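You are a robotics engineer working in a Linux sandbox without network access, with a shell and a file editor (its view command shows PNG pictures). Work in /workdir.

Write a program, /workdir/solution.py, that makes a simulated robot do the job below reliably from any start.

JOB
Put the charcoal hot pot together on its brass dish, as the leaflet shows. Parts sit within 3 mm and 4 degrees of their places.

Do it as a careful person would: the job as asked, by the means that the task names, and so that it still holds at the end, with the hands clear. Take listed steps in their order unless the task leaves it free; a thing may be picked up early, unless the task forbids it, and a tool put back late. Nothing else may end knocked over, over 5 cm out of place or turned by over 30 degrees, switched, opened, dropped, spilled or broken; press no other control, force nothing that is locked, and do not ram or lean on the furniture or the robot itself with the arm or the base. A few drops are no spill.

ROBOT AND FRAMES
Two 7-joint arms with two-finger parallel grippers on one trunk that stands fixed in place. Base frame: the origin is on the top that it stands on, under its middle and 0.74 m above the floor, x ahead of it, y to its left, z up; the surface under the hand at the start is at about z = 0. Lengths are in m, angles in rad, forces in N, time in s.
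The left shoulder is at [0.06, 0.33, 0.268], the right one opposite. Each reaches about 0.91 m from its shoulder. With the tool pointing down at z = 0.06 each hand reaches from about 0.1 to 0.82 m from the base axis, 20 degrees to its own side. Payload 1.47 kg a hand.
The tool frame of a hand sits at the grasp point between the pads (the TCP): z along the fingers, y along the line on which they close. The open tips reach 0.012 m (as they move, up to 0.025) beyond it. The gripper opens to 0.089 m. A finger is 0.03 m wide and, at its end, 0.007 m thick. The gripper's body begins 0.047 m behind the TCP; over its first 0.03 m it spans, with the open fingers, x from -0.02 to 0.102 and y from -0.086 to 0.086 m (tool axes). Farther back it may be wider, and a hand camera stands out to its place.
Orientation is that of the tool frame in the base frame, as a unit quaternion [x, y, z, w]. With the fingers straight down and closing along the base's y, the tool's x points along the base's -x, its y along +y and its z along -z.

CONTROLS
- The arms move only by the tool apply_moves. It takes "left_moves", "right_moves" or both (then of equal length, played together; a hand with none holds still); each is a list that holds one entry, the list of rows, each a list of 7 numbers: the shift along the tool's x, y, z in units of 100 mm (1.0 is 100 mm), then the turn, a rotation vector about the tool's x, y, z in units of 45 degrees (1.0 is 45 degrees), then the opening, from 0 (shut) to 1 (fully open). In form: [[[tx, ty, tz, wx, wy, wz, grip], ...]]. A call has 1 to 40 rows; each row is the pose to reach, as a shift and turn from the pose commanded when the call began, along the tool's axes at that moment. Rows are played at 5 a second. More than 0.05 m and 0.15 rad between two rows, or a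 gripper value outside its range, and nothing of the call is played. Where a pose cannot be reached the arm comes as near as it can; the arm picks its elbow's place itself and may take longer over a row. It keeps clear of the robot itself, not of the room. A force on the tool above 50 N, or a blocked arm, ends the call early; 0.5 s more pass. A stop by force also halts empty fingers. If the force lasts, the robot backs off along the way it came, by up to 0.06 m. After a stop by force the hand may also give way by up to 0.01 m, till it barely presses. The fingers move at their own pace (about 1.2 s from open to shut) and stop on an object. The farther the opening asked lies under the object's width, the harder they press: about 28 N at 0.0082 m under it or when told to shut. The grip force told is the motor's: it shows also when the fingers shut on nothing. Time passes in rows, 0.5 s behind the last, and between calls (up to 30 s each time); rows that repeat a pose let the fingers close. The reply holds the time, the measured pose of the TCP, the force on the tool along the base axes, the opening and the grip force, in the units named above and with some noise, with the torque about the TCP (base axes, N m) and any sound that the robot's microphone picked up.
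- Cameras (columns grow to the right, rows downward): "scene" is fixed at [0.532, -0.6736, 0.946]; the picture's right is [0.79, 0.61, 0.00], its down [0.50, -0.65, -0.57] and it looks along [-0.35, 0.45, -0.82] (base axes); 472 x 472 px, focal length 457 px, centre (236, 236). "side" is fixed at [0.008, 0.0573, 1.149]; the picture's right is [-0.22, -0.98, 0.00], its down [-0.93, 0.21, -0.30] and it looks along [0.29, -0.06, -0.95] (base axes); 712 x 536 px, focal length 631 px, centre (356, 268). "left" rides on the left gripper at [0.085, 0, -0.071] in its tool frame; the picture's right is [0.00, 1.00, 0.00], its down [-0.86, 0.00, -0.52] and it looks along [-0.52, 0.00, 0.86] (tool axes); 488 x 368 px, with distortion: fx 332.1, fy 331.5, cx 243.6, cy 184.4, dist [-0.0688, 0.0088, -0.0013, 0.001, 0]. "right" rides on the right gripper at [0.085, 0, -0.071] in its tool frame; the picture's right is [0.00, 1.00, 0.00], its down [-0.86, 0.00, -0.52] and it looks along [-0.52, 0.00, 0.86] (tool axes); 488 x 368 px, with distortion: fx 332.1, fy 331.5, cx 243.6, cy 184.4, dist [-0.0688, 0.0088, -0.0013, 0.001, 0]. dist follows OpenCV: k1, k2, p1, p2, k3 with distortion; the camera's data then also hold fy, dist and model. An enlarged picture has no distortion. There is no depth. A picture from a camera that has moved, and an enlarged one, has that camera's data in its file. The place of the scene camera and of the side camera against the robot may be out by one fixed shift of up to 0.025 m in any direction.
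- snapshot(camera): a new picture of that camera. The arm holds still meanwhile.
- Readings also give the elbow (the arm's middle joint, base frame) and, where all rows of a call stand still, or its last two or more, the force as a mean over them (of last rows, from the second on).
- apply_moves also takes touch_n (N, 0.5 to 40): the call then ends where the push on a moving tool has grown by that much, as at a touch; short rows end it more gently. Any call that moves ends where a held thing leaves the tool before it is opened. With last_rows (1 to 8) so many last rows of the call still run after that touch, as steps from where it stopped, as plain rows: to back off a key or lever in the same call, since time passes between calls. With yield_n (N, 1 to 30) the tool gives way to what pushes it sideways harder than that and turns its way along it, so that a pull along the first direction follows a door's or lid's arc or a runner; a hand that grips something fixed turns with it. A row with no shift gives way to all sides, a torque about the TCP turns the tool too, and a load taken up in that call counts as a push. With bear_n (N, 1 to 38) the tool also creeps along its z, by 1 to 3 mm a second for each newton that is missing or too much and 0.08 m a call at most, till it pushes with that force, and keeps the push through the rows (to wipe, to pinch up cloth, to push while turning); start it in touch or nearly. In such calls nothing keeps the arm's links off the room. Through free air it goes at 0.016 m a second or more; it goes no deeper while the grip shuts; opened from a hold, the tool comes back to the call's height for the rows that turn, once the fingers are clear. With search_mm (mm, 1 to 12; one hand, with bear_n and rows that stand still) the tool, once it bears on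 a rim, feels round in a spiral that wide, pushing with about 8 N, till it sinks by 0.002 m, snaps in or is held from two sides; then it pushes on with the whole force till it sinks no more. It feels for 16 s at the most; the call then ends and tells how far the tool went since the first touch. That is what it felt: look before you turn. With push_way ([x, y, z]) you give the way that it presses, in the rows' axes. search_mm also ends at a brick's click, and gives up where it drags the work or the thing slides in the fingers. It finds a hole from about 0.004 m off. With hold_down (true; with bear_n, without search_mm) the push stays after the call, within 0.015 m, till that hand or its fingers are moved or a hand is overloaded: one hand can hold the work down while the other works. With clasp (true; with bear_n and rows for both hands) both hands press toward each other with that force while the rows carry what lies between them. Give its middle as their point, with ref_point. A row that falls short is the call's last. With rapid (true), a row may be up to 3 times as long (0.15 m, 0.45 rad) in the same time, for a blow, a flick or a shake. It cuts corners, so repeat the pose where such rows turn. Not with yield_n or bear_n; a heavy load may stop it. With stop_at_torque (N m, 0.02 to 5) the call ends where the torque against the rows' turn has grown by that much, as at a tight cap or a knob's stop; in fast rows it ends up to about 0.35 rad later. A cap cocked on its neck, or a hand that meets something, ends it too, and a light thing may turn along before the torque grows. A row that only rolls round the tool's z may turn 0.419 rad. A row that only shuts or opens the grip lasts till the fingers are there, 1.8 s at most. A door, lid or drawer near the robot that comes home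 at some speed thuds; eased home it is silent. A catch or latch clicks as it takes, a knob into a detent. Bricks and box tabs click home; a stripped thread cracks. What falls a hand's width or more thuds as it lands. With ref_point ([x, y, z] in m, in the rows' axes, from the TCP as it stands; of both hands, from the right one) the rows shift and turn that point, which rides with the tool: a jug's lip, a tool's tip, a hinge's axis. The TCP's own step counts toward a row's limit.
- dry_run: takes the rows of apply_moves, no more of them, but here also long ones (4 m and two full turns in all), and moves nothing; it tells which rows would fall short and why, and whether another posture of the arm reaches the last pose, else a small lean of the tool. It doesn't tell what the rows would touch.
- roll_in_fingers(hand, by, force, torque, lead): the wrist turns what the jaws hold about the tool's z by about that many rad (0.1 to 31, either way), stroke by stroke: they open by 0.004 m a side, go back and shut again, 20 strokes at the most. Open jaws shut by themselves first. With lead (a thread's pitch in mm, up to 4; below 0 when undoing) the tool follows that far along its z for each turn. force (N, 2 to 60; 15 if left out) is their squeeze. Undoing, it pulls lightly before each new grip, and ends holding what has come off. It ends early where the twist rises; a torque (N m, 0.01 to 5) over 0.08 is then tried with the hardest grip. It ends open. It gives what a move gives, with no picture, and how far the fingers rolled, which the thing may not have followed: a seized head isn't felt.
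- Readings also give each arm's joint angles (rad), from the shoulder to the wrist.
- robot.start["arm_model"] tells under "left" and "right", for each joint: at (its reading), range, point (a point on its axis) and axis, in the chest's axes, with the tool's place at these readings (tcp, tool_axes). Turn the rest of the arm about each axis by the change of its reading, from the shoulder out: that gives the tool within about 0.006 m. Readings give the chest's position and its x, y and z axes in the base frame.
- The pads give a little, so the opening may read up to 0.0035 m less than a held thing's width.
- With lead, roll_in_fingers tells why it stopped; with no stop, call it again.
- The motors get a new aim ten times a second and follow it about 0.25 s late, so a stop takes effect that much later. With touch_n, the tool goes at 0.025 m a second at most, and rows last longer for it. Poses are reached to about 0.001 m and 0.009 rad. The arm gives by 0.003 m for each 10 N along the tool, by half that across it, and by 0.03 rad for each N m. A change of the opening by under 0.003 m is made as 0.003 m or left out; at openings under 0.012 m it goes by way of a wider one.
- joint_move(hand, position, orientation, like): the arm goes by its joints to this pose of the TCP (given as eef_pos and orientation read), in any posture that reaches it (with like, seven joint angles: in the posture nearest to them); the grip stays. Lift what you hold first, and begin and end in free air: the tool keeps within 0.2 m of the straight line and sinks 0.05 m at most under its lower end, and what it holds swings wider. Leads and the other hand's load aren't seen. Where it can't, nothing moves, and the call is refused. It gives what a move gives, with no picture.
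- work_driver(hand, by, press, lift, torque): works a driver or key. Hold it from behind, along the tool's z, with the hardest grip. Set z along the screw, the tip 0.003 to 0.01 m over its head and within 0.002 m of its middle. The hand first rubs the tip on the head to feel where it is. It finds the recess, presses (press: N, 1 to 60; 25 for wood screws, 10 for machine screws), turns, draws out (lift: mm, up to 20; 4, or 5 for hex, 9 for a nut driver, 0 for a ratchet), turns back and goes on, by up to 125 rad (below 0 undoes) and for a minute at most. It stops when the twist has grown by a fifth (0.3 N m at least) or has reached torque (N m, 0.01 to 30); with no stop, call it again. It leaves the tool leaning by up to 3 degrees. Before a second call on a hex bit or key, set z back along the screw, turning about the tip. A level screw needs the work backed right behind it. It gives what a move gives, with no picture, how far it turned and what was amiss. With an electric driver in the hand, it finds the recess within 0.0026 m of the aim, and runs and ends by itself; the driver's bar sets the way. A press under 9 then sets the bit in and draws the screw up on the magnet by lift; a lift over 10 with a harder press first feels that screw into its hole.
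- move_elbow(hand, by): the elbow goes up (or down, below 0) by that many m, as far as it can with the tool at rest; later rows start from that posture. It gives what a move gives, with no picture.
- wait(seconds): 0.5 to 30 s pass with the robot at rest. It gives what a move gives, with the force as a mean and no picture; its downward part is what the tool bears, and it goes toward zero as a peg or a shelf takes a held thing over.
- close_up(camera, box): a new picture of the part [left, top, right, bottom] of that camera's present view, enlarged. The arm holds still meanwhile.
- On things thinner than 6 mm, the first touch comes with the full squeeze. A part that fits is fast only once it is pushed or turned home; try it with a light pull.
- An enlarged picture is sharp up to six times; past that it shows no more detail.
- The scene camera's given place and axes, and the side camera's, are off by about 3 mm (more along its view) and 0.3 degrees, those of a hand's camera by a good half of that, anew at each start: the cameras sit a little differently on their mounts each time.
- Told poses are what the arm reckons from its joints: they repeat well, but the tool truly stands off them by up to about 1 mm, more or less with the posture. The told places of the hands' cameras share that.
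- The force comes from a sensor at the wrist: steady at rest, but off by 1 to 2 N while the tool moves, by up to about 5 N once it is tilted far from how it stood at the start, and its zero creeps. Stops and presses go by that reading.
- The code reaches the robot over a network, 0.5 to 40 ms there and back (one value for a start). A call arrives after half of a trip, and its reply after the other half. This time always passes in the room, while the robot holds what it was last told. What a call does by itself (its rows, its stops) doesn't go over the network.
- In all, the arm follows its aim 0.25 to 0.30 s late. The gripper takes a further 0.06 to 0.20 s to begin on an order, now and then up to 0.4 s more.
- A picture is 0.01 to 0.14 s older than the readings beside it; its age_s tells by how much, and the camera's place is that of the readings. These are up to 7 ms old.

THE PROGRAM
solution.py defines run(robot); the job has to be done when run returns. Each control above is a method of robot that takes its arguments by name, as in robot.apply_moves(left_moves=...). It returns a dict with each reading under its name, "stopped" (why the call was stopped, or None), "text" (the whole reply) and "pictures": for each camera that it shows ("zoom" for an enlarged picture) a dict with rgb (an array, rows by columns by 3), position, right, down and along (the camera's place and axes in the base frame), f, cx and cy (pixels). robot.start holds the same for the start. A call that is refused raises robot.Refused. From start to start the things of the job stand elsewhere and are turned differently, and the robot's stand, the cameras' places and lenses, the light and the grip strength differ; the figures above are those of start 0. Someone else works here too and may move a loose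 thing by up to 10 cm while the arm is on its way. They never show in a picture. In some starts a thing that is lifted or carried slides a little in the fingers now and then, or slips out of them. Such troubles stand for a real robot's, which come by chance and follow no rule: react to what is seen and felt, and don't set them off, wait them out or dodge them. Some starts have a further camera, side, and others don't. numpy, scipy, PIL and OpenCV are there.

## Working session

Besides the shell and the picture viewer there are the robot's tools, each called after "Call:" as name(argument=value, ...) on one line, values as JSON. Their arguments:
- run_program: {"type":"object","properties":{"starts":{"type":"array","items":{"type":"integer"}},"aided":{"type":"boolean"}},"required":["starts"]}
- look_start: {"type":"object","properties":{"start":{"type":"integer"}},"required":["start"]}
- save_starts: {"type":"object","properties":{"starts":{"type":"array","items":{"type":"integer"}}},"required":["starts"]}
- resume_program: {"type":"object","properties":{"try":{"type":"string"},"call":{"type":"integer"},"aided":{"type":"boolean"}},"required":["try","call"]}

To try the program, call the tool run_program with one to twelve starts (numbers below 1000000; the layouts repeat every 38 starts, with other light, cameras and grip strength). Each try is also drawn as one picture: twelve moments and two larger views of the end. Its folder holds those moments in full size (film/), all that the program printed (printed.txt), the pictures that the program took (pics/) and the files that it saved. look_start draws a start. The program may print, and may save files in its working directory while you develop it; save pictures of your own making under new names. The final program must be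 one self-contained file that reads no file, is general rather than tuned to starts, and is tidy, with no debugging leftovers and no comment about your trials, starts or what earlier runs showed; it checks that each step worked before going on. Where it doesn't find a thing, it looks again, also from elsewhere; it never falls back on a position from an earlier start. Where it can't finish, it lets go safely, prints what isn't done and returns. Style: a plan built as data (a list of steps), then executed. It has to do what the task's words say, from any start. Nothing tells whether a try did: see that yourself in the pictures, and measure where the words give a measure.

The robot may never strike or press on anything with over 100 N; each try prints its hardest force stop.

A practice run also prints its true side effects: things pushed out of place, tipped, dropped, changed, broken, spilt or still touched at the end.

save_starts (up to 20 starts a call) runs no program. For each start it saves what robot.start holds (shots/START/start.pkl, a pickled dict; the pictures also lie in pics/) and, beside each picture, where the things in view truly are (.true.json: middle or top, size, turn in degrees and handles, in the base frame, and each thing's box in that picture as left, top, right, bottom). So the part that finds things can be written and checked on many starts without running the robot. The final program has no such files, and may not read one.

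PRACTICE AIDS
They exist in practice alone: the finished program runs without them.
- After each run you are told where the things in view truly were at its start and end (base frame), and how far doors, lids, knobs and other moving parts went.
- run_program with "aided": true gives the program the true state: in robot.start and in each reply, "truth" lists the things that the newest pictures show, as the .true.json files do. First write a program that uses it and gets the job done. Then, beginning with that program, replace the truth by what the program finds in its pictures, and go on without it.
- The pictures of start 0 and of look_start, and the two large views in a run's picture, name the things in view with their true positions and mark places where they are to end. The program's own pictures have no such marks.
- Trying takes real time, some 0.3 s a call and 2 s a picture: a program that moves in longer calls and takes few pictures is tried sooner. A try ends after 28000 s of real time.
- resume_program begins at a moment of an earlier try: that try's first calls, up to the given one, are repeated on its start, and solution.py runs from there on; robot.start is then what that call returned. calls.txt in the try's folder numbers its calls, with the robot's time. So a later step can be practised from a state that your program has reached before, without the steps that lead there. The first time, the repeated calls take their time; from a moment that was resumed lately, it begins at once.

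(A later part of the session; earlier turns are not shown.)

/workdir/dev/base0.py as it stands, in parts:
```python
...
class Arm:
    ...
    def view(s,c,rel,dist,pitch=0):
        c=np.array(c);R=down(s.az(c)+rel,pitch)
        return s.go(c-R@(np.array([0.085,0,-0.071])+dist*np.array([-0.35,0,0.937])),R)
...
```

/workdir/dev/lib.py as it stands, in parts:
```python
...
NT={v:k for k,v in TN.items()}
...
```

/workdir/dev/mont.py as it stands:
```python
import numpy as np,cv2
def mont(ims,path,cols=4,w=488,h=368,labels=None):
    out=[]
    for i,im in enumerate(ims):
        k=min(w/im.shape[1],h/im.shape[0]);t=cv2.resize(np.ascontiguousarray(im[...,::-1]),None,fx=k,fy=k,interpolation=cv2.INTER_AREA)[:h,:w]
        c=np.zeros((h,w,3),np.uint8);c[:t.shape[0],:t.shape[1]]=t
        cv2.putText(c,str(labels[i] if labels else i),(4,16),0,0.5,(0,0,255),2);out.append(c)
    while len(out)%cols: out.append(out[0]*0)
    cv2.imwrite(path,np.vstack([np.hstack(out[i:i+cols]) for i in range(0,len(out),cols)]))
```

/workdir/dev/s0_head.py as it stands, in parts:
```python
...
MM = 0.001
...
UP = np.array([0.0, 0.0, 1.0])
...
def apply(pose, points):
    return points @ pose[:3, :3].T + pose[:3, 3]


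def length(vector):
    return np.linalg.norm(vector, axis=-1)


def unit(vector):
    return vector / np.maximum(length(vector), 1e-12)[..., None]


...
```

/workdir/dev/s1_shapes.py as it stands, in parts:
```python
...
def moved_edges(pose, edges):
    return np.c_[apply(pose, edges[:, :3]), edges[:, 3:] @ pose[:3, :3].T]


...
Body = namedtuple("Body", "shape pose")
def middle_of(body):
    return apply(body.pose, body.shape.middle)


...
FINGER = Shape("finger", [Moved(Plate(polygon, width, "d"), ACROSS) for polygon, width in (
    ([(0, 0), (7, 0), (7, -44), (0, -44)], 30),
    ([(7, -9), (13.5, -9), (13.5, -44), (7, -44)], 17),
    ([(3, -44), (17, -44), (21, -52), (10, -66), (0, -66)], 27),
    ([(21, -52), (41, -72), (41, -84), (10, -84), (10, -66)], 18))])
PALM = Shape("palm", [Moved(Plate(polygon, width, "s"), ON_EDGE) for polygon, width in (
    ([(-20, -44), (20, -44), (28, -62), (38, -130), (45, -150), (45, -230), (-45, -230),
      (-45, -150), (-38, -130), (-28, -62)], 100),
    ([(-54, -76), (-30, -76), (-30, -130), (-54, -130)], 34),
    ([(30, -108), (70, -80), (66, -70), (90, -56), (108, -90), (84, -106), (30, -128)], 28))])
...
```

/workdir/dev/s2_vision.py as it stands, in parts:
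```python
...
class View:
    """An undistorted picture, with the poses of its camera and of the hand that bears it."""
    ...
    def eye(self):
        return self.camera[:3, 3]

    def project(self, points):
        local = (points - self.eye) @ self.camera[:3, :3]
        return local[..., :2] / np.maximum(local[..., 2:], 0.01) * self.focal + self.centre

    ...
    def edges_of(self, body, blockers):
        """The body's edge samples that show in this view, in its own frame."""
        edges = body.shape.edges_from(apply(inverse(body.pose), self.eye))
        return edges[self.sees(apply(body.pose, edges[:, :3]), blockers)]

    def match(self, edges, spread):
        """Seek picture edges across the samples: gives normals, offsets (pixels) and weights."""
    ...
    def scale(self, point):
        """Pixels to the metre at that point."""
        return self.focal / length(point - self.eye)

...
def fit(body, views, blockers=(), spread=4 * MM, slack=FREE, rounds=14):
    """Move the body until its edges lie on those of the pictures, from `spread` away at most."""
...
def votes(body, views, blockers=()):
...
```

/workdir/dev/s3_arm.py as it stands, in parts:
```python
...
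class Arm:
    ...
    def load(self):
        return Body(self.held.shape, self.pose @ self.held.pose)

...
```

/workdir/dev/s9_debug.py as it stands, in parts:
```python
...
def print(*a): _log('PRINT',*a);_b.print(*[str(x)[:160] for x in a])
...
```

Call:
run_program(starts=[0,5,18])

```text
start 0: the program ran to its end; ended at 1493 s after 746 calls; force stops 0; side effects: none; picture: runs/009_start0/film.png
truly, at the start (base frame, m): brass dish middle [0.394, -0.05, 0.01], turned 5.0 degrees; ash pan middle [0.201, 0.129, 0.023], turned 163.0 degrees; brass fire stand middle [0.207, 0.302, 0.041], turned -27.0 degrees; iron grate middle [0.198, -0.271, 0.025], turned 29.0 degrees; charcoal briquette middle [0.322, 0.128, 0.03], turned -117.0 degrees; copper hot pot middle [0.414, 0.361, 0.07], turned -98.0 degrees; broth divider middle [0.214, -0.524, 0.026], turned 133.0 degrees; copper ring lid middle [0.465, -0.437, 0.032], turned 161.0 degrees; chimney pipe middle [0.425, 0.174, 0.036], turned -171.0 degrees; damper cap middle [0.413, -0.199, 0.027], turned 78.0 degrees; white board middle [0.314, 0.258, 0.005], turned -92.0 degrees; cream board middle [0.354, -0.345, 0.005], turned -86.0 degrees; hot pot leaflet middle [0.646, -0.038, 0.133], turned -92.0 degrees
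truly, at the end (base frame, m): brass dish middle [0.394, -0.05, 0.01], turned 5.0 degrees; ash pan middle [0.394, -0.05, 0.018], turned 161.0 degrees; brass fire stand middle [0.394, -0.05, 0.036], turned -44.0 degrees; iron grate middle [0.394, -0.05, 0.06], turned 46.0 degrees; charcoal briquette middle [0.394, -0.05, 0.071], turned -164.0 degrees; copper hot pot middle [0.393, -0.049, 0.117], turned 135.0 degrees; broth divider middle [0.398, -0.066, 0.094], turned -165.0 degrees; copper ring lid middle [0.392, -0.049, 0.141], turned 132.0 degrees; chimney pipe middle [0.393, -0.049, 0.191], turned 161.0 degrees; damper cap middle [0.393, -0.049, 0.227], turned 173.0 degrees; cream board middle [0.354, -0.345, 0.005], turned -86.0 degrees; white board middle [0.314, 0.258, 0.005], turned -92.0 degrees; hot pot leaflet middle [0.646, -0.038, 0.133], turned -92.0 degrees
fit the chimney pipe: the chimney pipe does not sit in its place
fit the chimney pipe: the chimney pipe does not sit in its place
fit the chimney pipe: the chimney pipe is nowhere to be seen
fit the chimney pipe: the chimney pipe is nowhere to be seen
fit the chimney pipe: the chimney pipe is nowhere to be seen
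The hot pot is put together.
robot 1493s real 1424s cpu 327s pics 280

start 5: the program ran to its end; ended at 1299 s after 660 calls; force stops 0; side effects: none; picture: runs/009_start5/film.png
truly, at the start (base frame, m): brass dish middle [0.385, 0.0, 0.01], turned 155.0 degrees; ash pan middle [0.164, 0.201, 0.018], turned 83.0 degrees; brass fire stand middle [0.217, 0.347, 0.041], turned 125.0 degrees; iron grate middle [0.153, -0.201, 0.02], turned 25.0 degrees; charcoal briquette middle [0.326, 0.196, 0.03], turned -134.0 degrees; copper hot pot middle [0.455, 0.418, 0.07], turned -91.0 degrees; broth divider middle [0.221, -0.423, 0.031], turned -113.0 degrees; copper ring lid middle [0.475, -0.453, 0.029], turned 109.0 degrees; chimney pipe middle [0.488, 0.211, 0.036], turned 20.0 degrees; damper cap middle [0.454, -0.193, 0.027], turned -89.0 degrees; red towel middle [0.171, 0.767, 0.023], its own corners [[0.176, 0.879, 0.002], [0.113, 0.752, 0.002], [0.152, 0.652, 0.001], [0.255, 0.827, 0.001]], 23% lying open; bamboo tray middle [0.528, 0.7, 0.011], turned -90.0 degrees; hot pot leaflet middle [0.647, 0.078, 0.133], turned -89.0 degrees; white board middle [0.352, 0.342, 0.005], turned -88.0 degrees; cream board middle [0.346, -0.315, 0.005], turned -94.0 degrees
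truly, at the end (base frame, m): brass dish middle [0.385, 0.0, 0.01], turned 155.0 degrees; ash pan middle [0.385, 0.0, 0.018], turned 83.0 degrees; brass fire stand middle [0.386, 0.0, 0.036], turned 167.0 degrees; iron grate middle [0.386, 0.0, 0.06], turned 17.0 degrees; charcoal briquette middle [0.386, -0.001, 0.071], turned -133.0 degrees; copper hot pot middle [0.386, 0.0, 0.117], turned 167.0 degrees; broth divider middle [0.403, 0.005, 0.094], turned -73.0 degrees; copper ring lid middle [0.385, 0.0, 0.141], turned 167.0 degrees; chimney pipe middle [0.386, 0.0, 0.191], turned 12.0 degrees; damper cap middle [0.454, -0.193, 0.027], turned -89.0 degrees; hot pot leaflet middle [0.647, 0.078, 0.133], turned -89.0 degrees; cream board middle [0.346, -0.315, 0.005], turned -94.0 degrees; white board middle [0.352, 0.342, 0.005], turned -88.0 degrees
fit the chimney pipe: the chimney pipe does not sit in its place
fit the chimney pipe: the chimney pipe is nowhere to be seen
fit the chimney pipe: the chimney pipe is nowhere to be seen
fit the chimney pipe: the chimney pipe is nowhere to be seen
fit the chimney pipe: the chimney pipe is nowhere to be seen
fit the chimney pipe: the chimney pipe is nowhere to be seen
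Not done: fit the chimney pipe; fit the damper cap
robot 1299s real 1224s cpu 273s pics 251

start 18: the program ran to its end; ended at 727 s after 371 calls; force stops 0; side effects: none; picture: runs/009_start18/film.png
truly, at the start (base frame, m): brass dish middle [0.416, -0.162, 0.01], turned -97.0 degrees; ash pan middle [0.209, -0.004, 0.023], turned 58.0 degrees; brass fire stand middle [0.187, 0.221, 0.039], turned 60.0 degrees; iron grate middle [0.194, -0.347, 0.025], turned 10.0 degrees; charcoal briquette middle [0.306, -0.015, 0.03], turned 19.0 degrees; copper hot pot middle [0.488, 0.249, 0.07], turned 34.0 degrees; broth divider middle [0.201, -0.563, 0.029], turned -58.0 degrees; copper ring lid middle [0.486, -0.564, 0.029], turned 73.0 degrees; chimney pipe middle [0.438, -0.053, 0.032], turned 111.0 degrees; damper cap middle [0.38, -0.356, 0.027], turned -91.0 degrees; hot pot leaflet middle [0.642, -0.183, 0.133], turned -89.0 degrees; white board middle [0.363, 0.14, 0.005], turned -90.0 degrees; cream board middle [0.348, -0.439, 0.005], turned -90.0 degrees
truly, at the end (base frame, m): brass dish middle [0.416, -0.162, 0.01], turned -96.0 degrees; ash pan middle [0.416, -0.162, 0.018], turned 89.0 degrees; brass fire stand middle [0.416, -0.162, 0.036], turned -29.0 degrees; iron grate middle [0.416, -0.163, 0.06], turned 50.0 degrees; charcoal briquette middle [0.416, -0.163, 0.071], turned 19.0 degrees; copper hot pot middle [0.487, 0.251, 0.07], turned 36.0 degrees; broth divider middle [0.201, -0.563, 0.029], turned -58.0 degrees; copper ring lid middle [0.486, -0.564, 0.029], turned 73.0 degrees; chimney pipe middle [0.438, -0.053, 0.032], turned 111.0 degrees; damper cap middle [0.38, -0.356, 0.027], turned -91.0 degrees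; white board middle [0.363, 0.14, 0.005], turned -90.0 degrees; cream board middle [0.348, -0.439, 0.005], turned -90.0 degrees; hot pot leaflet middle [0.642, -0.183, 0.133], turned -89.0 degrees; bamboo tray middle [0.528, 0.5, 0.011], turned -90.0 degrees
fit the copper pot: the dish has moved
fit the copper pot: the dish has moved
fit the copper pot: the dish has moved
fit the copper pot: the left hand did not get there: stopped in row 4 (left hand): the held thing left the tool; the commanded pose is now the measured one
fit the copper pot: the dish has moved
fit the copper pot: the dish has moved
Not done: fit the copper pot; fit the broth divider; fit the ring lid; fit the chimney pipe; fit the damper cap
robot 727s real 674s cpu 99s pics 113
```

```bash
cd /workdir/runs; sed 's/  */ /g' 009_start0/log.txt | grep -v "grip \|sweep" | cut -c1-150 | awk '/STEP fit the chimney/{c=1} c{n++} n<45' | grep -v "fit#" 
```

```text
 0.0 c0 STEP find the brass dish
 37.5 c21 STEP calibrate the hand cameras
 89.9 c42 calib [array([-0.4 , 0.47, -3.99]), array([-0.5 , -1.04, 3.21])] [394. -50.3 0. ] tilt 0.0 yaw 0.0
 89.9 c42 STEP find the parts
 117.8 c60 STEP make room round the dish
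 117.8 c60 STEP fit the ash pan
 148.2 c70 located ash pan [200.8 129.1 9.3] tilt 1.7 yaw 3.0 [201.1 128.9 22.3]
 148.2 c71 grasp left pitch 0 [ 0.25 -0.96 0.04 0.14 0.02 0.02] [ 0.51 -0.85 0.04 -0.02 -0. 0. ]
 156.2 c75 feel False left [-0.3 0.3 0.5] F [-0.4, 0.5, -0.1] None
 163.1 c81 relate ash pan [-0.8 -1.7 21.1] tilt 0.3 yaw -0.3
 168.8 c83 feel True left [-0.2 0. -4.4] F [-0.7, 0.1, 0.2] stopped in row 13 (left hand): the force on the tool changed
 172.2 c85 feel False left [ 0.2 0.7 -0.1] F [-0.2, -0.1, -0.1] None
 181.4 c91 relate ash pan [ 0.2 -0. 0.6] tilt 0.1 yaw -0.3
 181.4 c91 CHECK ash pan True site [393.5 -49.6 -0. ] tilt 0.0 yaw 0.0
 181.4 c91 STEP fit the fire stand
 191.5 c97 located fire stand [208.4 301.5 9.7] tilt 0.4 yaw -26.2 [208.2 301.6 40.7]
 191.5 c98 grasp left pitch 15 [ 0.16 -0.49 0.08 0.21 0.07 0.25] [ 0.51 -0.94 0.08 0.07 0.2 0.17]
 201.0 c102 feel False left [-0.8 -0.1 -0.5] F [-0.3, 0.1, -0.2] None
 209.6 c108 relate fire stand [-1.6 -1.9 39.8] tilt 0.2 yaw -56.8
 213.4 c111 relate fire stand [ 0.3 0.7 39.9] tilt 0.5 yaw -64.9
 217.9 c114 relate fire stand [ 0. -0.2 40.3] tilt 0.2 yaw -68.0
 222.9 c117 relate fire stand [ 0.6 -0. 40.1] tilt 0.4 yaw -62.9
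 227.9 c119 feel False left [ 0.2 0. -0.1] F [-0.3, 0.1, -2.8] None
 227.9 c121 relate fire stand [-0.1 -0. 18.4] tilt 0.2 yaw -59.6
 234.1 c123 feel True left [-0.1 -0.3 -4.6] F [0.0, 0.2, -2.4] stopped in row 11 (left hand): the force on the tool changed
 237.5 c125 feel False left [ 0.1 -0.3 -0.7] F [-0.4, 0.5, -0.2] None
 247.5 c131 relate fire stand [0.1 0.1 0.8] tilt 0.1 yaw -66.6
 247.5 c131 CHECK fire stand True site [393.7 -50.2 -0. ] tilt 0.0 yaw 0.0
 247.5 c131 STEP find the fire stand's window
 271.7 c141 STEP fit the iron grate
 283.2 c148 located iron grate [ 198.8 -270.8 9.7] tilt 0.3 yaw -0.5 [ 198.8 -270.8 24.7]
 283.2 c149 grasp right pitch 15 [ 0.15 0.41 0.05 0.11 -0.13 0.23] [ 0.44 0.7 0.08 0.12 -0.19 0.18]
 291.5 c153 feel False left [-0.6 -0.1 -0. ] F [0.1, -0.1, 0.2] None
 299.1 c159 relate iron grate [-0.7 0. 30.6] tilt 0.2 yaw 61.2
 307.1 c161 feel True left [ 0. -0.2 -4.5] F [0.1, 0.0, -1.6] stopped in row 19 (right hand): the force on the tool change
 310.4 c163 feel False left [-1.3 0.3 -0.1] F [0.2, 0.0, -0.3] None
 320.8 c169 relate iron grate [0.5 0.2 0.1] tilt 0.2 yaw 59.6
 320.8 c169 CHECK iron grate True site [394.1 -49.8 0. ] tilt 0.0 yaw -43.3
 320.8 c169 STEP fit the charcoal briquette
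 331.9 c175 located charcoal briquette [322.6 128. 9.8] tilt 0.3 yaw 3.1 [322.6 127.9 29.8]
 331.9 c176 grasp left pitch 0 [ 0.33 -0.66 0.05 0.19 0. 0. ] [ 0.51 -0.85 0.09 -0.43 -0. 0. ]
 339.4 c180 feel False left [-0.7 0.2 0.1] F [-0.4, 0.3, -0.7] None
 346.4 c186 relate charcoal briquette [ 0.4 -0.2 33.3] tilt 0.4 yaw 1.5
 354.4 c188 feel True left [-0.6 0.3 -3.8] F [-0.4, 0.3, 0.3] stopped in row 20 (left hand): the force on the tool changed
 357.7 c190 feel False left [ 0.5 -0.3 -0.4] F [-0.5, -0.1, -0.1] None
 368.4 c196 relate charcoal briquette [ 0.7 0.4 -0.1] tilt 0.2 yaw -0.2
 368.4 c196 CHECK charcoal briquette True site [393.9 -49.6 0. ] tilt 0.0 yaw -43.3
 368.4 c196 STEP fit the copper pot
 377.7 c201 located copper pot [415.5 361.5 9.9] tilt 0.2 yaw 82.0 [415.2 361.6 69.9]
 377.7 c202 grasp left pitch 0 [ 0.36 0.09 0.13 -0.23 -0. -0. ] [ 0.51 -0.85 0.17 -1.48 0. 0. ]
 387.0 c206 feel False left [-0.1 0.2 -0. ] F [-0.4, -0.2, 0.0] None
 398.1 c213 relate copper pot [ 2.7 0.5 47.5] tilt 0.6 yaw 2.1
 402.1 c216 relate copper pot [-0.4 0. 47.3] tilt 0.2 yaw -0.1
 408.1 c218 feel False left [-0.2 0.5 -0.3] F [-0.7, 0.1, -4.9] None
 408.1 c220 relate copper pot [ 1. -0.6 20.1] tilt 0.4 yaw 0.0
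 415.9 c222 feel True left [-0.2 0.5 -4.4] F [-0.5, -0.3, -2.5] stopped in row 13 (left hand): the force on the tool changed
 419.6 c224 feel False left [-0.2 0.2 0.1] F [-0.6, 0.4, 0.2] None
 431.0 c230 relate copper pot [-1.4 0.6 0.2] tilt 0.2 yaw 0.4
 431.0 c230 CHECK copper pot True site [393.7 -48.9 0. ] tilt 0.0 yaw -43.3
 431.0 c230 STEP fit the broth divider
 446.9 c238 located broth divider [ 227.1 -508.9 3.8] tilt 7.8 yaw 12.9 [ 228.1 -511.9 26.6]
 446.9 c239 grasp right pitch 0 [ 0.31 -0.73 0.05 0.43 0.13 0.04] [ 0.5 0.71 0.12 0.07 -0. -0. ]
 457.4 c243 feel False left [ 0.5 -0.1 0.5] F [0.0, 0.2, -0.6] None
 468.2 c250 relate broth divider [ -0.3 -1.1 116.2] tilt 0.7 yaw 120.0
 475.9 c252 feel False left [-0.4 0.3 0.3] F [0.1, -0.4, -0.5] None
 475.9 c254 relate broth divider [ 0.8 0.6 41.7] tilt 0.4 yaw 119.8
 486.2 c257 feel True left [-0.3 -0.8 -4.5] F [0.3, -0.2, 0.1] stopped in row 4 (right hand): the force on the tool changed
 489.8 c259 feel False left [-0.5 0.3 0.4] F [0.0, -0.2, -0.3] None
 500.5 c265 relate broth divider [-0.2 0.3 -0.1] tilt 0.2 yaw 119.7
 500.5 c265 CHECK broth divider True site [394. -49. 0.] tilt 0.0 yaw -45.1
 500.5 c265 STEP fit the ring lid
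 511.8 c271 located ring lid [ 465.4 -437. 9.7] tilt 0.3 yaw 161.2 [ 465.4 -436.9 31. ]
 511.8 c272 grasp right pitch 0 [ 0.36 -0.25 0.06 1.49 -0. 0. ] [ 0.44 0.83 0.17 -0.05 -0. -0. ]
 522.8 c276 feel False left [ 0.1 -0.1 0.5] F [-0.2, -0.4, -0.6] None
 532.8 c283 relate ring lid [ 0.9 0.8 70.3] tilt 0.1 yaw 179.7
 539.4 c285 feel False left [ 0.1 -0.6 -0.2] F [-0.1, 0.0, -1.7] None
 539.4 c287 relate ring lid [ 0.2 -0.3 15.9] tilt 0.4 yaw -179.3
 547.3 c289 feel True left [-0. -0.8 -4.1] F [-0.2, -0.2, -1.6] stopped in row 10 (right hand): the force on the tool change
 551.1 c291 feel False left [0.3 0.2 0.2] F [0.1, -0.3, -0.4] None
 561.1 c297 relate ring lid [-0.6 0.8 0.1] tilt 0.2 yaw 179.5
 561.1 c297 CHECK ring lid True site [393.8 -48.3 0. ] tilt 0.0 yaw -45.0
 561.1 c297 STEP fit the chimney pipe
 573.9 c303 located chimney pipe [426.8 173.5 9.5] tilt 0.4 yaw 4.0 [426.7 173.6 35.5]
 573.9 c304 grasp left pitch 0 [ 0.4 -0.4 0.06 -0.05 -0. -0. ] [ 0.5 -0.85 0.21 0.06 -0. 0. ]
 582.6 c308 feel False left [ 0.2 -0.1 0.3] F [-0.9, 0.4, -0.1] None
 590.5 c314 relate chimney pipe [-0.7 0.8 20.7] tilt 0.2 yaw 29.1
 597.5 c316 feel True left [ 0. 0.4 -3.4] F [-0.7, 0.7, -0.7] stopped in row 14 (left hand): the force on the tool changed
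 600.8 c318 feel False left [ 0.4 -0.1 -0.9] F [-0.8, 0.0, -0.1] None
 610.1 c324 relate chimney pipe [-1.5 3.1 -0.7] tilt 0.6 yaw 27.3
 610.1 c324 CHECK chimney pipe False site [392.5 -52.5 0. ] tilt 0.0 yaw -45.6
 610.1 c324 PRINT fit the chimney pipe: the chimney pipe does not sit in its place
 659.8 c342 located chimney pipe [393.8 -49.5 165. ] tilt 0.2 yaw -16.9 [393.7 -49.5 191. ]
 659.8 c343 grasp right pitch 0 [ 0.44 0.7 0.21 -0.12 -0. -0. ] [ 0.44 0.7 0.21 -0.09 -0. -0. ]
 668.2 c347 feel False left [0.1 0.2 0.2] F [0.2, -0.2, -0.3] None
 673.6 c353 relate chimney pipe [ 0.5 -0.8 21.7] tilt 0.3 yaw 27.2
 680.2 c355 feel True left [-0.1 -0.5 -4.4] F [0.0, -0.3, 0.4] stopped in row 14 (right hand): the force on the tool change
 683.7 c357 feel False left [-0.1 0.9 -0.1] F [0.4, 0.1, -0.3] None
```

```bash
cd /workdir/dev; cat >> lib.py <<'E'
SN={s.name:s for s in [*NT,PALM,FINGER]}
def rview(run,n):
    d=pickle.load(open(f'/workdir/runs/{run}/v{n:03d}.pkl','rb'))
    return View(dict(rgb=cv2.imdecode(d['png'],1),f=d['f'],cx=d['c'][0],cy=d['c'][1]),d['pose'],d['tool'],d['opening'])
def rfits(run): return pickle.load(open(f'/workdir/runs/{run}/fits.pkl','rb'))
def rfit(run,f):
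    return Body(SN[f['name']],f['guess']),Body(SN[f['name']],f['pose']),[rview(run,n) for n in f['views']],[Body(SN[n],p) for n,p in f['blockers']]
def draw(view,bodies,blockers=()):
    im=view.rgb.copy()
    for b in bodies:
        e=view.edges_of(b,blockers)
        if len(e)==0: continue
        e=moved_edges(b.pose,e);w=view.match(e,1)[2]
        for (x,y),q in zip(np.round(view.project(e[:,:3])-.5).astype(int),w): im[y:y+2,x:x+2]=(0,255,0) if q>.3 else (0,60,255)
    return im
E
cat > sf.py <<'E'
from lib import *
ims=[];lab=[]
for a in sys.argv[1:]:
    if 'start' in a: run=a;F=rfits(run);continue
    if a[0]=='v': ims.append(rview(run,int(a[1:])).rgb);lab.append(a);continue
    g,b,vs,bl=rfit(run,F[int(a)])
    for v in vs: ims.append(draw(v,[b],bl));lab.append(f"{a} {b.shape.name} {F[int(a)]['q']:.2f}")
mont(ims,'/tmp/a.png',min(4,len(ims)),labels=lab)
E
cd ../runs; for s in 0 5 18; do echo == $s; grep "fit#" 009_start$s/log.txt | sed 's/  */ /g' | awk '/q 0\.[0-4]/' | cut -c1-130 | head -14; done
```

```text
== 0
 37.5 c21 fit#2 hot pot ['r7', 'r8'] q 0.33 (0.33/0.92) n 1506 moved [-11. 2. 1.8] [-2.1 -0.3 -8.1] 1.0s
 398.1 c213 fit#97 fire stand ['l74'] q 0.00 (0.00/0.00) n 0 moved [0. 0. 0.] [ 0. 0. -0.] 0.2s
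 402.1 c216 fit#102 fire stand ['l76'] q 0.00 (0.00/0.00) n 0 moved [0. 0. 0.] [ 0. 0. -0.] 0.2s
 408.1 c220 fit#107 fire stand ['l78'] q 0.00 (0.00/0.00) n 0 moved [0. 0. 0.] [ 0. 0. -0.] 0.3s
 610.1 c323 fit#163 copper pot ['l110'] q 0.48 (0.48/0.95) n 202 moved [-0.7 -3.3 -3.2] [ 0. 0. -0.9] 0.4s
 610.1 c324 fit#164 copper pot ['r111'] q 0.37 (0.37/0.79) n 162 moved [0.7 3.6 0.9] [0. 0. 1.] 0.5s
 610.1 c324 fit#166 copper pot ['l110'] q 0.40 (0.40/0.87) n 287 moved [ 1.5 5.9 -0.1] [-0. 0. 0.5] 0.4s
 610.1 c325 fit#167 copper pot ['l112'] q 0.39 (0.39/0.95) n 253 moved [ 0.5 1.8 -2.3] [0. 0. 0.2] 0.6s
 610.1 c326 fit#168 copper pot ['r113'] q 0.33 (0.33/0.82) n 177 moved [0.7 3.6 0.9] [0. 0. 1.] 0.5s
 693.0 c362 fit#178 copper pot ['r124'] q 0.42 (0.42/0.82) n 185 moved [-0.7 -1.1 0.4] [0. 0. 0.9] 0.3s
 693.0 c363 fit#179 copper pot ['l125'] q 0.48 (0.48/0.95) n 207 moved [-0.2 -0.7 -1.2] [0. 0. 0.2] 0.3s
 693.0 c363 fit#181 copper pot ['l125'] q 0.48 (0.48/0.94) n 185 moved [-1.1 -4.5 -3.6] [ 0. 0. -0.5] 0.3s
 693.0 c364 fit#182 copper pot ['l126'] q 0.44 (0.44/0.94) n 185 moved [-0.8 -3.9 -3.4] [ 0. 0. -0.1] 0.4s
 693.0 c365 fit#183 copper pot ['r127'] q 0.37 (0.37/0.76) n 216 moved [-0.4 -0.2 0.3] [0. 0. 0.3] 0.4s
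== 5
 37.7 c21 fit#1 hot pot ['r7', 'r8'] q 0.22 (0.22/0.94) n 1504 moved [-0.3 7.9 -1.9] [1.2 2.3 0.4] 1.2s
 390.4 c210 fit#86 fire stand ['l70'] q 0.00 (0.00/0.00) n 0 moved [0. 0. 0.] [ 0. 0. -0.] 0.2s
 395.9 c214 fit#91 fire stand ['l72'] q 0.00 (0.00/0.00) n 0 moved [0. 0. 0.] [ 0. 0. -0.] 0.2s
 597.7 c320 fit#152 copper pot ['l106'] q 0.45 (0.45/0.95) n 214 moved [ 0.2 -2.5 -1.3] [ 0. -0. 0.4] 0.6s
 597.7 c321 fit#153 copper pot ['r107'] q 0.46 (0.46/0.95) n 211 moved [-0.5 1.3 -1.3] [-0. -0. 0.5] 0.5s
 597.7 c321 fit#155 copper pot ['r107'] q 0.46 (0.46/0.85) n 187 moved [-0.4 1.8 -0.9] [-0. 0. -1.2] 0.4s
 597.7 c322 fit#156 copper pot ['l108'] q 0.44 (0.44/0.85) n 220 moved [-0.9 -7.2 -3. ] [ 0. 0. -0.3] 0.4s
 597.7 c323 fit#157 copper pot ['r109'] q 0.43 (0.43/0.94) n 189 moved [-0.6 2.1 -2.4] [-0. -0. -0.2] 0.5s
 647.4 c339 fit#159 chimney pipe ['r114', 'r115'] q 0.23 (0.80/0.23) n 338 moved [0.6 2. 0.1] [0.8 0.1 2.9] 0.7s
 670.5 c351 fit#160 chimney pipe ['r120', 'r121'] q 0.24 (0.82/0.23) n 339 moved [0.1 0.6 0. ] [0.4 0.2 3.6] 0.5s
 670.5 c351 fit#161 chimney pipe ['r120', 'r121'] q 0.33 (0.33/0.61) n 536 moved [ 0.1 0.8 -0.1] [ 1.4 1. -4.9] 0.6s
 670.5 c351 fit#162 chimney pipe ['r120', 'r121'] q 0.24 (0.82/0.23) n 338 moved [ 3.1 3.2 -1.4] [ 8.6 -11. 1.3] 0.4s
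 670.5 c351 fit#163 chimney pipe ['r120', 'r121'] q 0.16 (0.37/0.30) n 315 moved [ 3.4 -0.5 -3.5] [-0.6 -7.9 4.6] 0.5s
 733.6 c385 fit#164 chimney pipe ['r134', 'r135'] q 0.24 (0.77/0.24) n 338 moved [-0.2 0.4 0.1] [0.1 0.1 3.2] 0.4s
== 18
 212.8 c107 fit#30 fire stand ['l36'] q 0.40 (0.40/0.91) n 346 moved [-3.4 2.8 -2.7] [ 1.3 0.9 -1.7] 0.8s
 401.6 c213 fit#95 fire stand ['l74'] q 0.00 (0.00/0.00) n 0 moved [0. 0. 0.] [0. 0. 0.] 0.2s
 406.9 c216 fit#96 fire stand ['r75'] q 0.44 (0.44/0.92) n 138 moved [-0.6 4.9 -2.4] [ 0. -0. 1.1] 0.3s
 458.8 c243 fit#105 fire stand ['l82'] q 0.00 (0.00/0.00) n 0 moved [0. 0. 0.] [0. 0. 0.] 0.1s
 464.1 c246 fit#106 fire stand ['r83'] q 0.43 (0.43/0.92) n 140 moved [-0.5 4.1 -1.9] [ 0. -0. 0.4] 0.3s
 526.5 c275 fit#115 fire stand ['l90'] q 0.00 (0.00/0.00) n 0 moved [0. 0. 0.] [0. 0. 0.] 0.1s
 531.8 c278 fit#116 fire stand ['r91'] q 0.44 (0.44/0.94) n 141 moved [-0.6 4.7 -2.1] [ 0. -0. -1.3] 0.3s
 639.9 c328 fit#128 fire stand ['l102'] q 0.00 (0.00/0.00) n 0 moved [0. 0. 0.] [0. 0. 0.] 0.2s
 645.3 c331 fit#129 fire stand ['r103'] q 0.45 (0.45/0.94) n 139 moved [-0.7 5.3 -2.2] [ 0. -0. 0.2] 0.3s
 701.9 c357 fit#134 fire stand ['r109'] q 0.49 (0.49/0.83) n 265 moved [-0.1 1. 1. ] [-0. -0. 1.8] 0.3s
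 701.9 c358 fit#136 fire stand ['r109'] q 0.49 (0.49/0.83) n 267 moved [-0. 0.1 0.9] [-0. -0. 1.8] 0.2s
 710.9 c364 fit#144 fire stand ['r113'] q 0.44 (0.44/0.91) n 192 moved [ 0.4 -0.5 1.2] [-0. -0. -0.6] 0.2s
```

```bash
cd /workdir/dev; python sf.py 009_start0 2 95 163 164 166 009_start5 159 009_start18 30 96 134 144
```

```text
Traceback (most recent call last):
  File "/workdir/dev/sf.py", line 6, in <module>
    g,b,vs,bl=rfit(run,F[int(a)])
              ~~~~^^^^^^^^^^^^^^^
  File "/workdir/dev/lib.py", line 38, in rfit
    return Body(SN[f['name']],f['guess']),Body(SN[f['name']],f['pose']),[rview(run,n) for n in f['views']],[Body(SN[n],p) for n,p in f['blockers']]
                ~~^^^^^^^^^^^
KeyError: 'hot pot'
```

View /tmp/a.png

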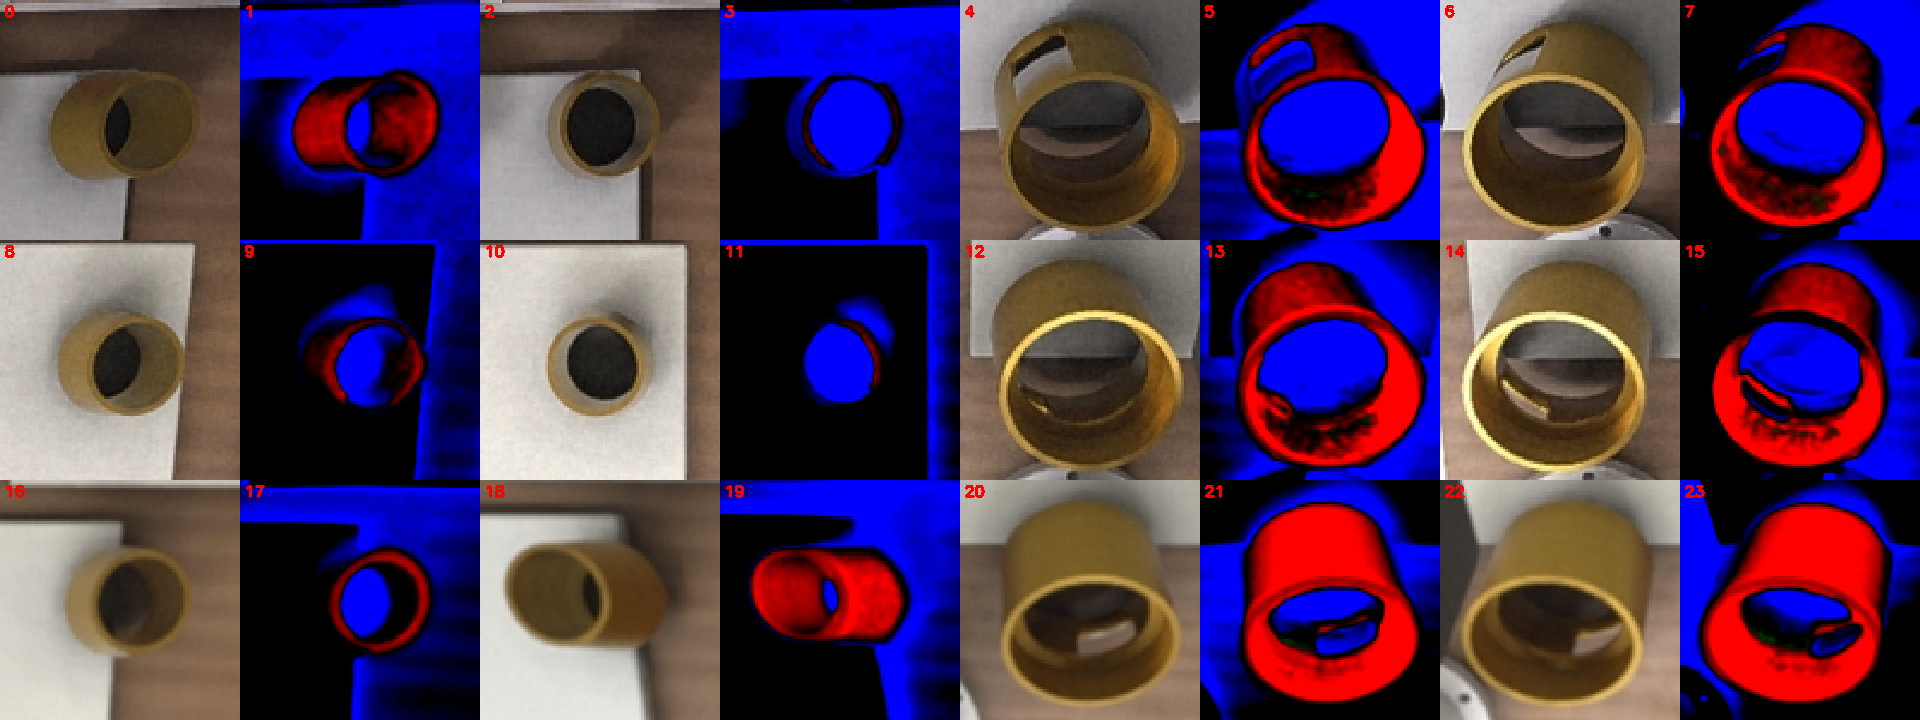

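```bash
cd /workdir/dev; echo "SN['hot pot']=DISH" >> lib.py; python sf.py 009_start0 2 95 163 164 166 009_start5 159 009_start18 30 96 134 144; head -8 ../runs/009_start0/log.txt | cut -c1-200
```

```text
   0.0 c0 STEP find the brass dish
  28.8 c17   sweep hot pot [(0.61, [394.0, -49.0, 8.0], 1), (0.3, [396.0, -62.0, 11.0], 7), (0.28, [406.0, -53.0, 8.0], 5)]
  37.5 c21    fit#0 hot pot ['r7', 'r8'] q 0.72 (0.72/0.94) n 1507 moved [ 0.7 -0.9  4.4] [-0.7 -0.6  1.3] 1.3s
  37.5 c21    fit#1 hot pot ['r7', 'r8'] q 0.72 (0.72/0.94) n 1506 moved [-2.  11.3  2.1] [ 6.1  2.  -0.4] 1.0s
  37.5 c21    fit#2 hot pot ['r7', 'r8'] q 0.33 (0.33/0.92) n 1506 moved [-11.    2.    1.8] [-2.1 -0.3 -8.1] 1.0s
  37.5 c21 STEP calibrate the hand cameras
  65.4 c32    fit#3 brass dish ['l9'] q 0.73 (0.73/0.99) n 754 moved [ 2.2  2.4 -3. ] [0.2 0.1 2.1] 0.5s
  65.4 c32    fit#4 brass dish ['l10'] q 0.78 (0.78/0.75) n 753 moved [-1.6  2.5 -3.3] [-0.2 -0.2  0.2] 0.5s
```

View /tmp/a.png

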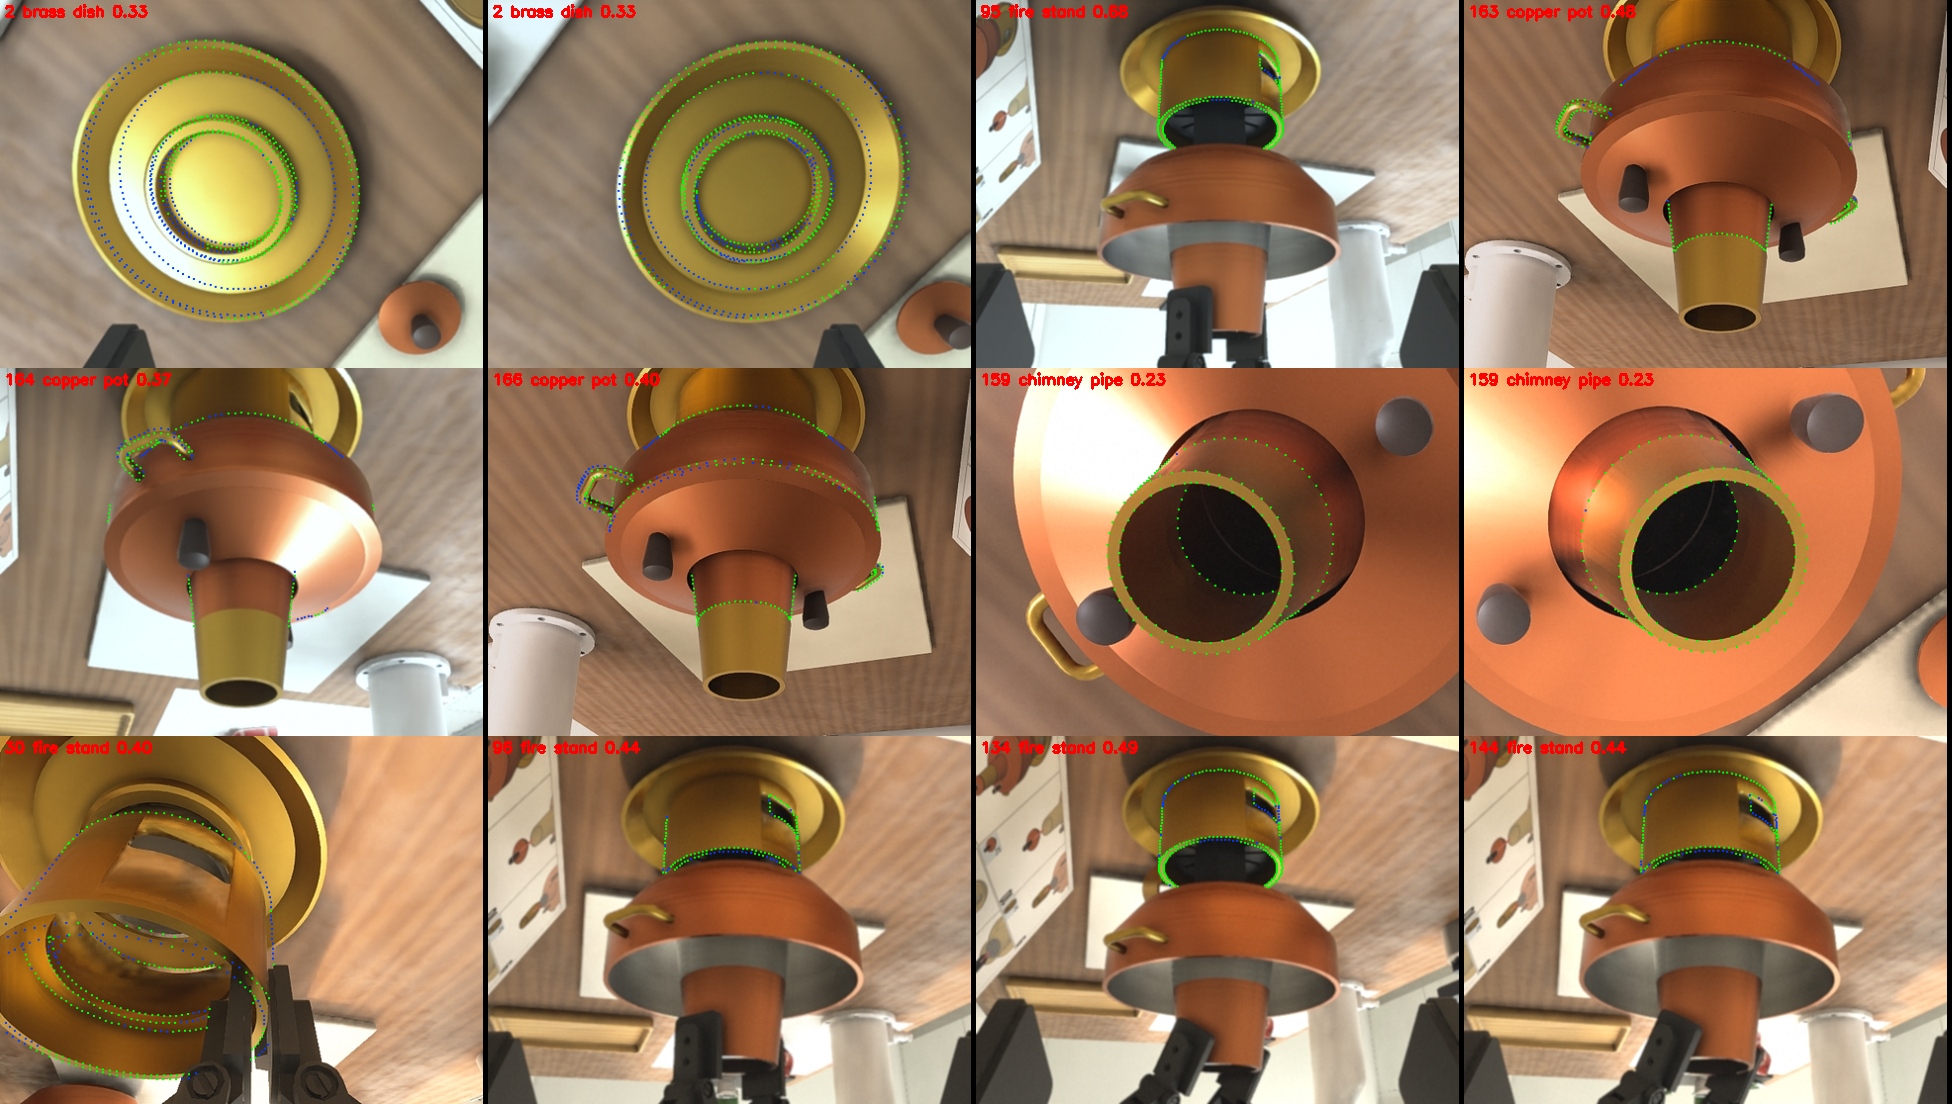

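```bash
cd /workdir/dev; cat > rings.py <<'E'
from lib import *
from collections import defaultdict
acc=defaultdict(lambda:[np.zeros((2,2)),np.zeros(2),0,0]);Q=defaultdict(list)
for run in sorted(os.path.basename(p) for p in glob.glob('../runs/'+sys.argv[1])):
    done=set()
    for f in rfits(run)[:200]:
        key=(f['name'],tuple(f['views']))
        if f['q']<0.5 or key in done or f['views'][0]<15 or f['name']=='hot pot': continue
        if len(sys.argv)>2 and f['name'].split()[-1] not in sys.argv[2:]: continue
        done.add(key)
        g,b,vs,bl=rfit(run,f)
        b=fit(b,vs,bl,0.8*MM,f['slack'],rounds=6);Q[f['name']].append(votes(b,vs,bl)[0])
        for v in vs:
            e=v.edges_of(b,bl)
            if len(e)<10: continue
            w_=moved_edges(b.pose,e);sc=v.scale(middle_of(b))
            n,o,w=v.match(w_,max(1,0.5*MM*sc));vote=v.match(w_,max(.7,.3*MM*sc))[2]
            rad=unit(e[:,:3]*(1,1,0));isring=np.abs(np.cross(rad,e[:,3:])[:,2])>0.9999
            J=np.stack([((v.project(apply(b.pose,e[:,:3]+1e-4*d))-v.project(w_[:,:3]))*n).sum(1)/1e-4/sc for d in (rad,UP)],1)
            keys=[(f['name'],round(float(length(p[:2]))*1000,1),round(float(p[2])*1000,1)) if k else (f['name'],-1,int(abs(p[5])>.5)) for p,k in zip(e,isring)]
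            for k,j,oo,ww,vv in zip(keys,J,o,w,vote):
                a=acc[k];a[0]+=ww*np.outer(j,j);a[1]+=ww*j*oo/sc*1000;a[2]+=1;a[3]+=vv
last=None
for k in sorted(acc):
    a=acc[k]
    if a[2]<60: continue
    if k[0]!=last: print('\n'+k[0],len(Q[k[0]]),np.percentile(Q[k[0]],[5,50]).round(2),end=': ');last=k[0]
    d=np.linalg.solve(a[0]+np.eye(2)*a[2]*0.003,a[1])
    print(f"({k[1]},{k[2]}) n{a[2]} v{a[3]/a[2]:.2f} d{d[0]:+.2f},{d[1]:+.2f};",end=' ')
E
time python rings.py '009*'
```

```text
ash pan 21 [0.61 0.81]: (-1,1) n357 v0.76 d+0.00,-0.00; (32.5,26.0) n1586 v0.80 d-0.10,-0.02; (34.3,0.0) n107 v0.68 d+0.58,+0.52; (35.5,1.2) n578 v0.75 d+0.01,-0.01; (35.5,26.0) n1691 v0.84 d+0.06,+0.02; 
brass dish 49 [0.53 0.65]: (-1,1) n584 v0.49 d-0.07,+0.04; (36.3,4.2) n206 v0.67 d+0.12,+0.11; (36.3,11.3) n807 v0.53 d-0.01,-0.11; (37.9,13.2) n1450 v0.77 d-0.02,+0.14; (43.7,13.2) n2024 v0.57 d-0.12,+0.33; (45.6,4.2) n1779 v0.62 d-0.07,+0.19; (45.6,11.3) n2171 v0.82 d-0.01,+0.07; (69.1,4.2) n2822 v0.77 d+0.03,+0.14; (70.0,0.0) n942 v0.15 d-0.13,-0.67; (80.9,19.0) n3846 v0.64 d+0.08,-0.22; (84.2,17.6) n3810 v0.78 d-0.03,-0.15; 
broth divider 18 [0.55 0.71]: (-1,0) n1130 v0.81 d-0.15,-0.11; (-1,1) n1509 v0.65 d+0.05,+0.28; (40.0,28.0) n336 v0.52 d+0.22,+0.12; (40.0,46.0) n936 v0.86 d-0.11,+0.00; (43.3,28.0) n640 v0.69 d+0.10,+0.02; (43.3,46.0) n1028 v0.80 d+0.13,+0.03; 
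charcoal briquette 21 [0.61 0.75]: (-1,0) n1554 v0.85 d-0.01,-0.04; (-1,1) n1019 v0.75 d-0.00,+0.00; (7.0,40.0) n336 v0.87 d+0.00,+0.09; 
chimney pipe 18 [0.58 0.8 ]: (-1,1) n513 v0.79 d-0.08,+0.10; (21.0,0.0) n149 v0.88 d-0.08,+0.14; (21.0,52.0) n870 v0.88 d-0.08,+0.03; (23.0,0.0) n73 v0.89 d+0.00,+0.11; (24.1,52.0) n1006 v0.84 d+0.01,+0.01; (24.3,1.9) n145 v0.53 d-0.59,-1.03; (28.5,12.0) n618 v0.80 d+0.01,-0.05; 
copper pot 86 [0.57 0.7 ]: (-1,0) n8815 v0.41 d-0.07,+0.02; (-1,1) n7314 v0.71 d+0.03,-0.36; (24.7,120.0) n3983 v0.82 d+0.14,+0.07; (28.0,120.0) n4499 v0.81 d+0.00,+0.01; (35.2,66.2) n2677 v0.85 d+0.12,-0.01; (41.8,0.0) n593 v0.83 d+0.10,-0.04; (42.5,14.0) n2103 v0.77 d-0.05,-0.00; (64.5,14.0) n3861 v0.83 d-0.02,-0.00; (66.0,10.0) n1324 v0.64 d-0.11,-0.08; (82.0,68.0) n7058 v0.88 d-0.06,+0.03; (85.0,68.0) n7036 v0.81 d+0.03,-0.08; (102.5,54.5) n126 v0.51 d-0.00,+0.31; (102.5,57.5) n164 v0.38 d+0.00,+0.07; (107.5,54.5) n80 v0.16 d-0.54,-0.07; (107.5,57.5) n333 v0.10 d-0.37,-0.16; 
fire stand 91 [0.54 0.76]: (-1,0) n593 v0.27 d+0.04,+0.10; (-1,1) n4070 v0.76 d-0.04,+0.00; (38.0,36.0) n1631 v0.73 d+0.01,-0.04; (38.0,40.0) n1850 v0.77 d-0.09,+0.07; (46.4,40.0) n1953 v0.57 d+0.05,+0.03; (46.4,62.0) n6827 v0.88 d-0.07,-0.01; (46.5,0.0) n805 v0.83 d-0.06,+0.04; (50.5,0.0) n4080 v0.67 d-0.06,-0.11; (50.5,62.0) n7421 v0.82 d+0.06,+0.01; 
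iron grate 21 [0.77 0.81]: (-1,0) n3249 v0.89 d+0.11,+0.04; (-1,1) n345 v0.72 d-0.03,-0.00; (4.5,30.0) n253 v0.70 d+0.03,-0.05; (6.1,6.0) n152 v0.61 d-0.02,-0.06; (6.1,28.0) n215 v0.58 d+0.11,-0.05; (17.0,6.0) n226 v0.83 d+0.12,-0.00; (38.0,6.0) n225 v0.80 d-0.20,-0.02; (43.8,0.0) n141 v0.75 d+0.57,+0.47; (45.0,1.2) n712 v0.88 d-0.03,-0.09; (45.0,6.0) n1770 v0.84 d+0.05,-0.05; 
ring lid 20 [0.64 0.74]: (-1,0) n608 v0.75 d+0.03,-0.08; (-1,1) n473 v0.71 d+0.04,-0.85; (34.9,23.4) n683 v0.81 d+0.05,+0.01; (34.9,26.8) n1307 v0.84 d-0.05,+0.04; (77.0,10.9) n1779 v0.58 d+0.01,+0.04; (79.2,0.0) n70 v0.76 d+0.97,+0.79; (81.0,1.5) n89 v0.58 d+1.53,+1.02; (87.0,6.0) n711 v0.75 d+0.01,+0.00; (87.0,9.0) n1693 v0.86 d+0.03,-0.04; 
real	0m33.735s
user	0m31.049s
sys	0m0.563s
```

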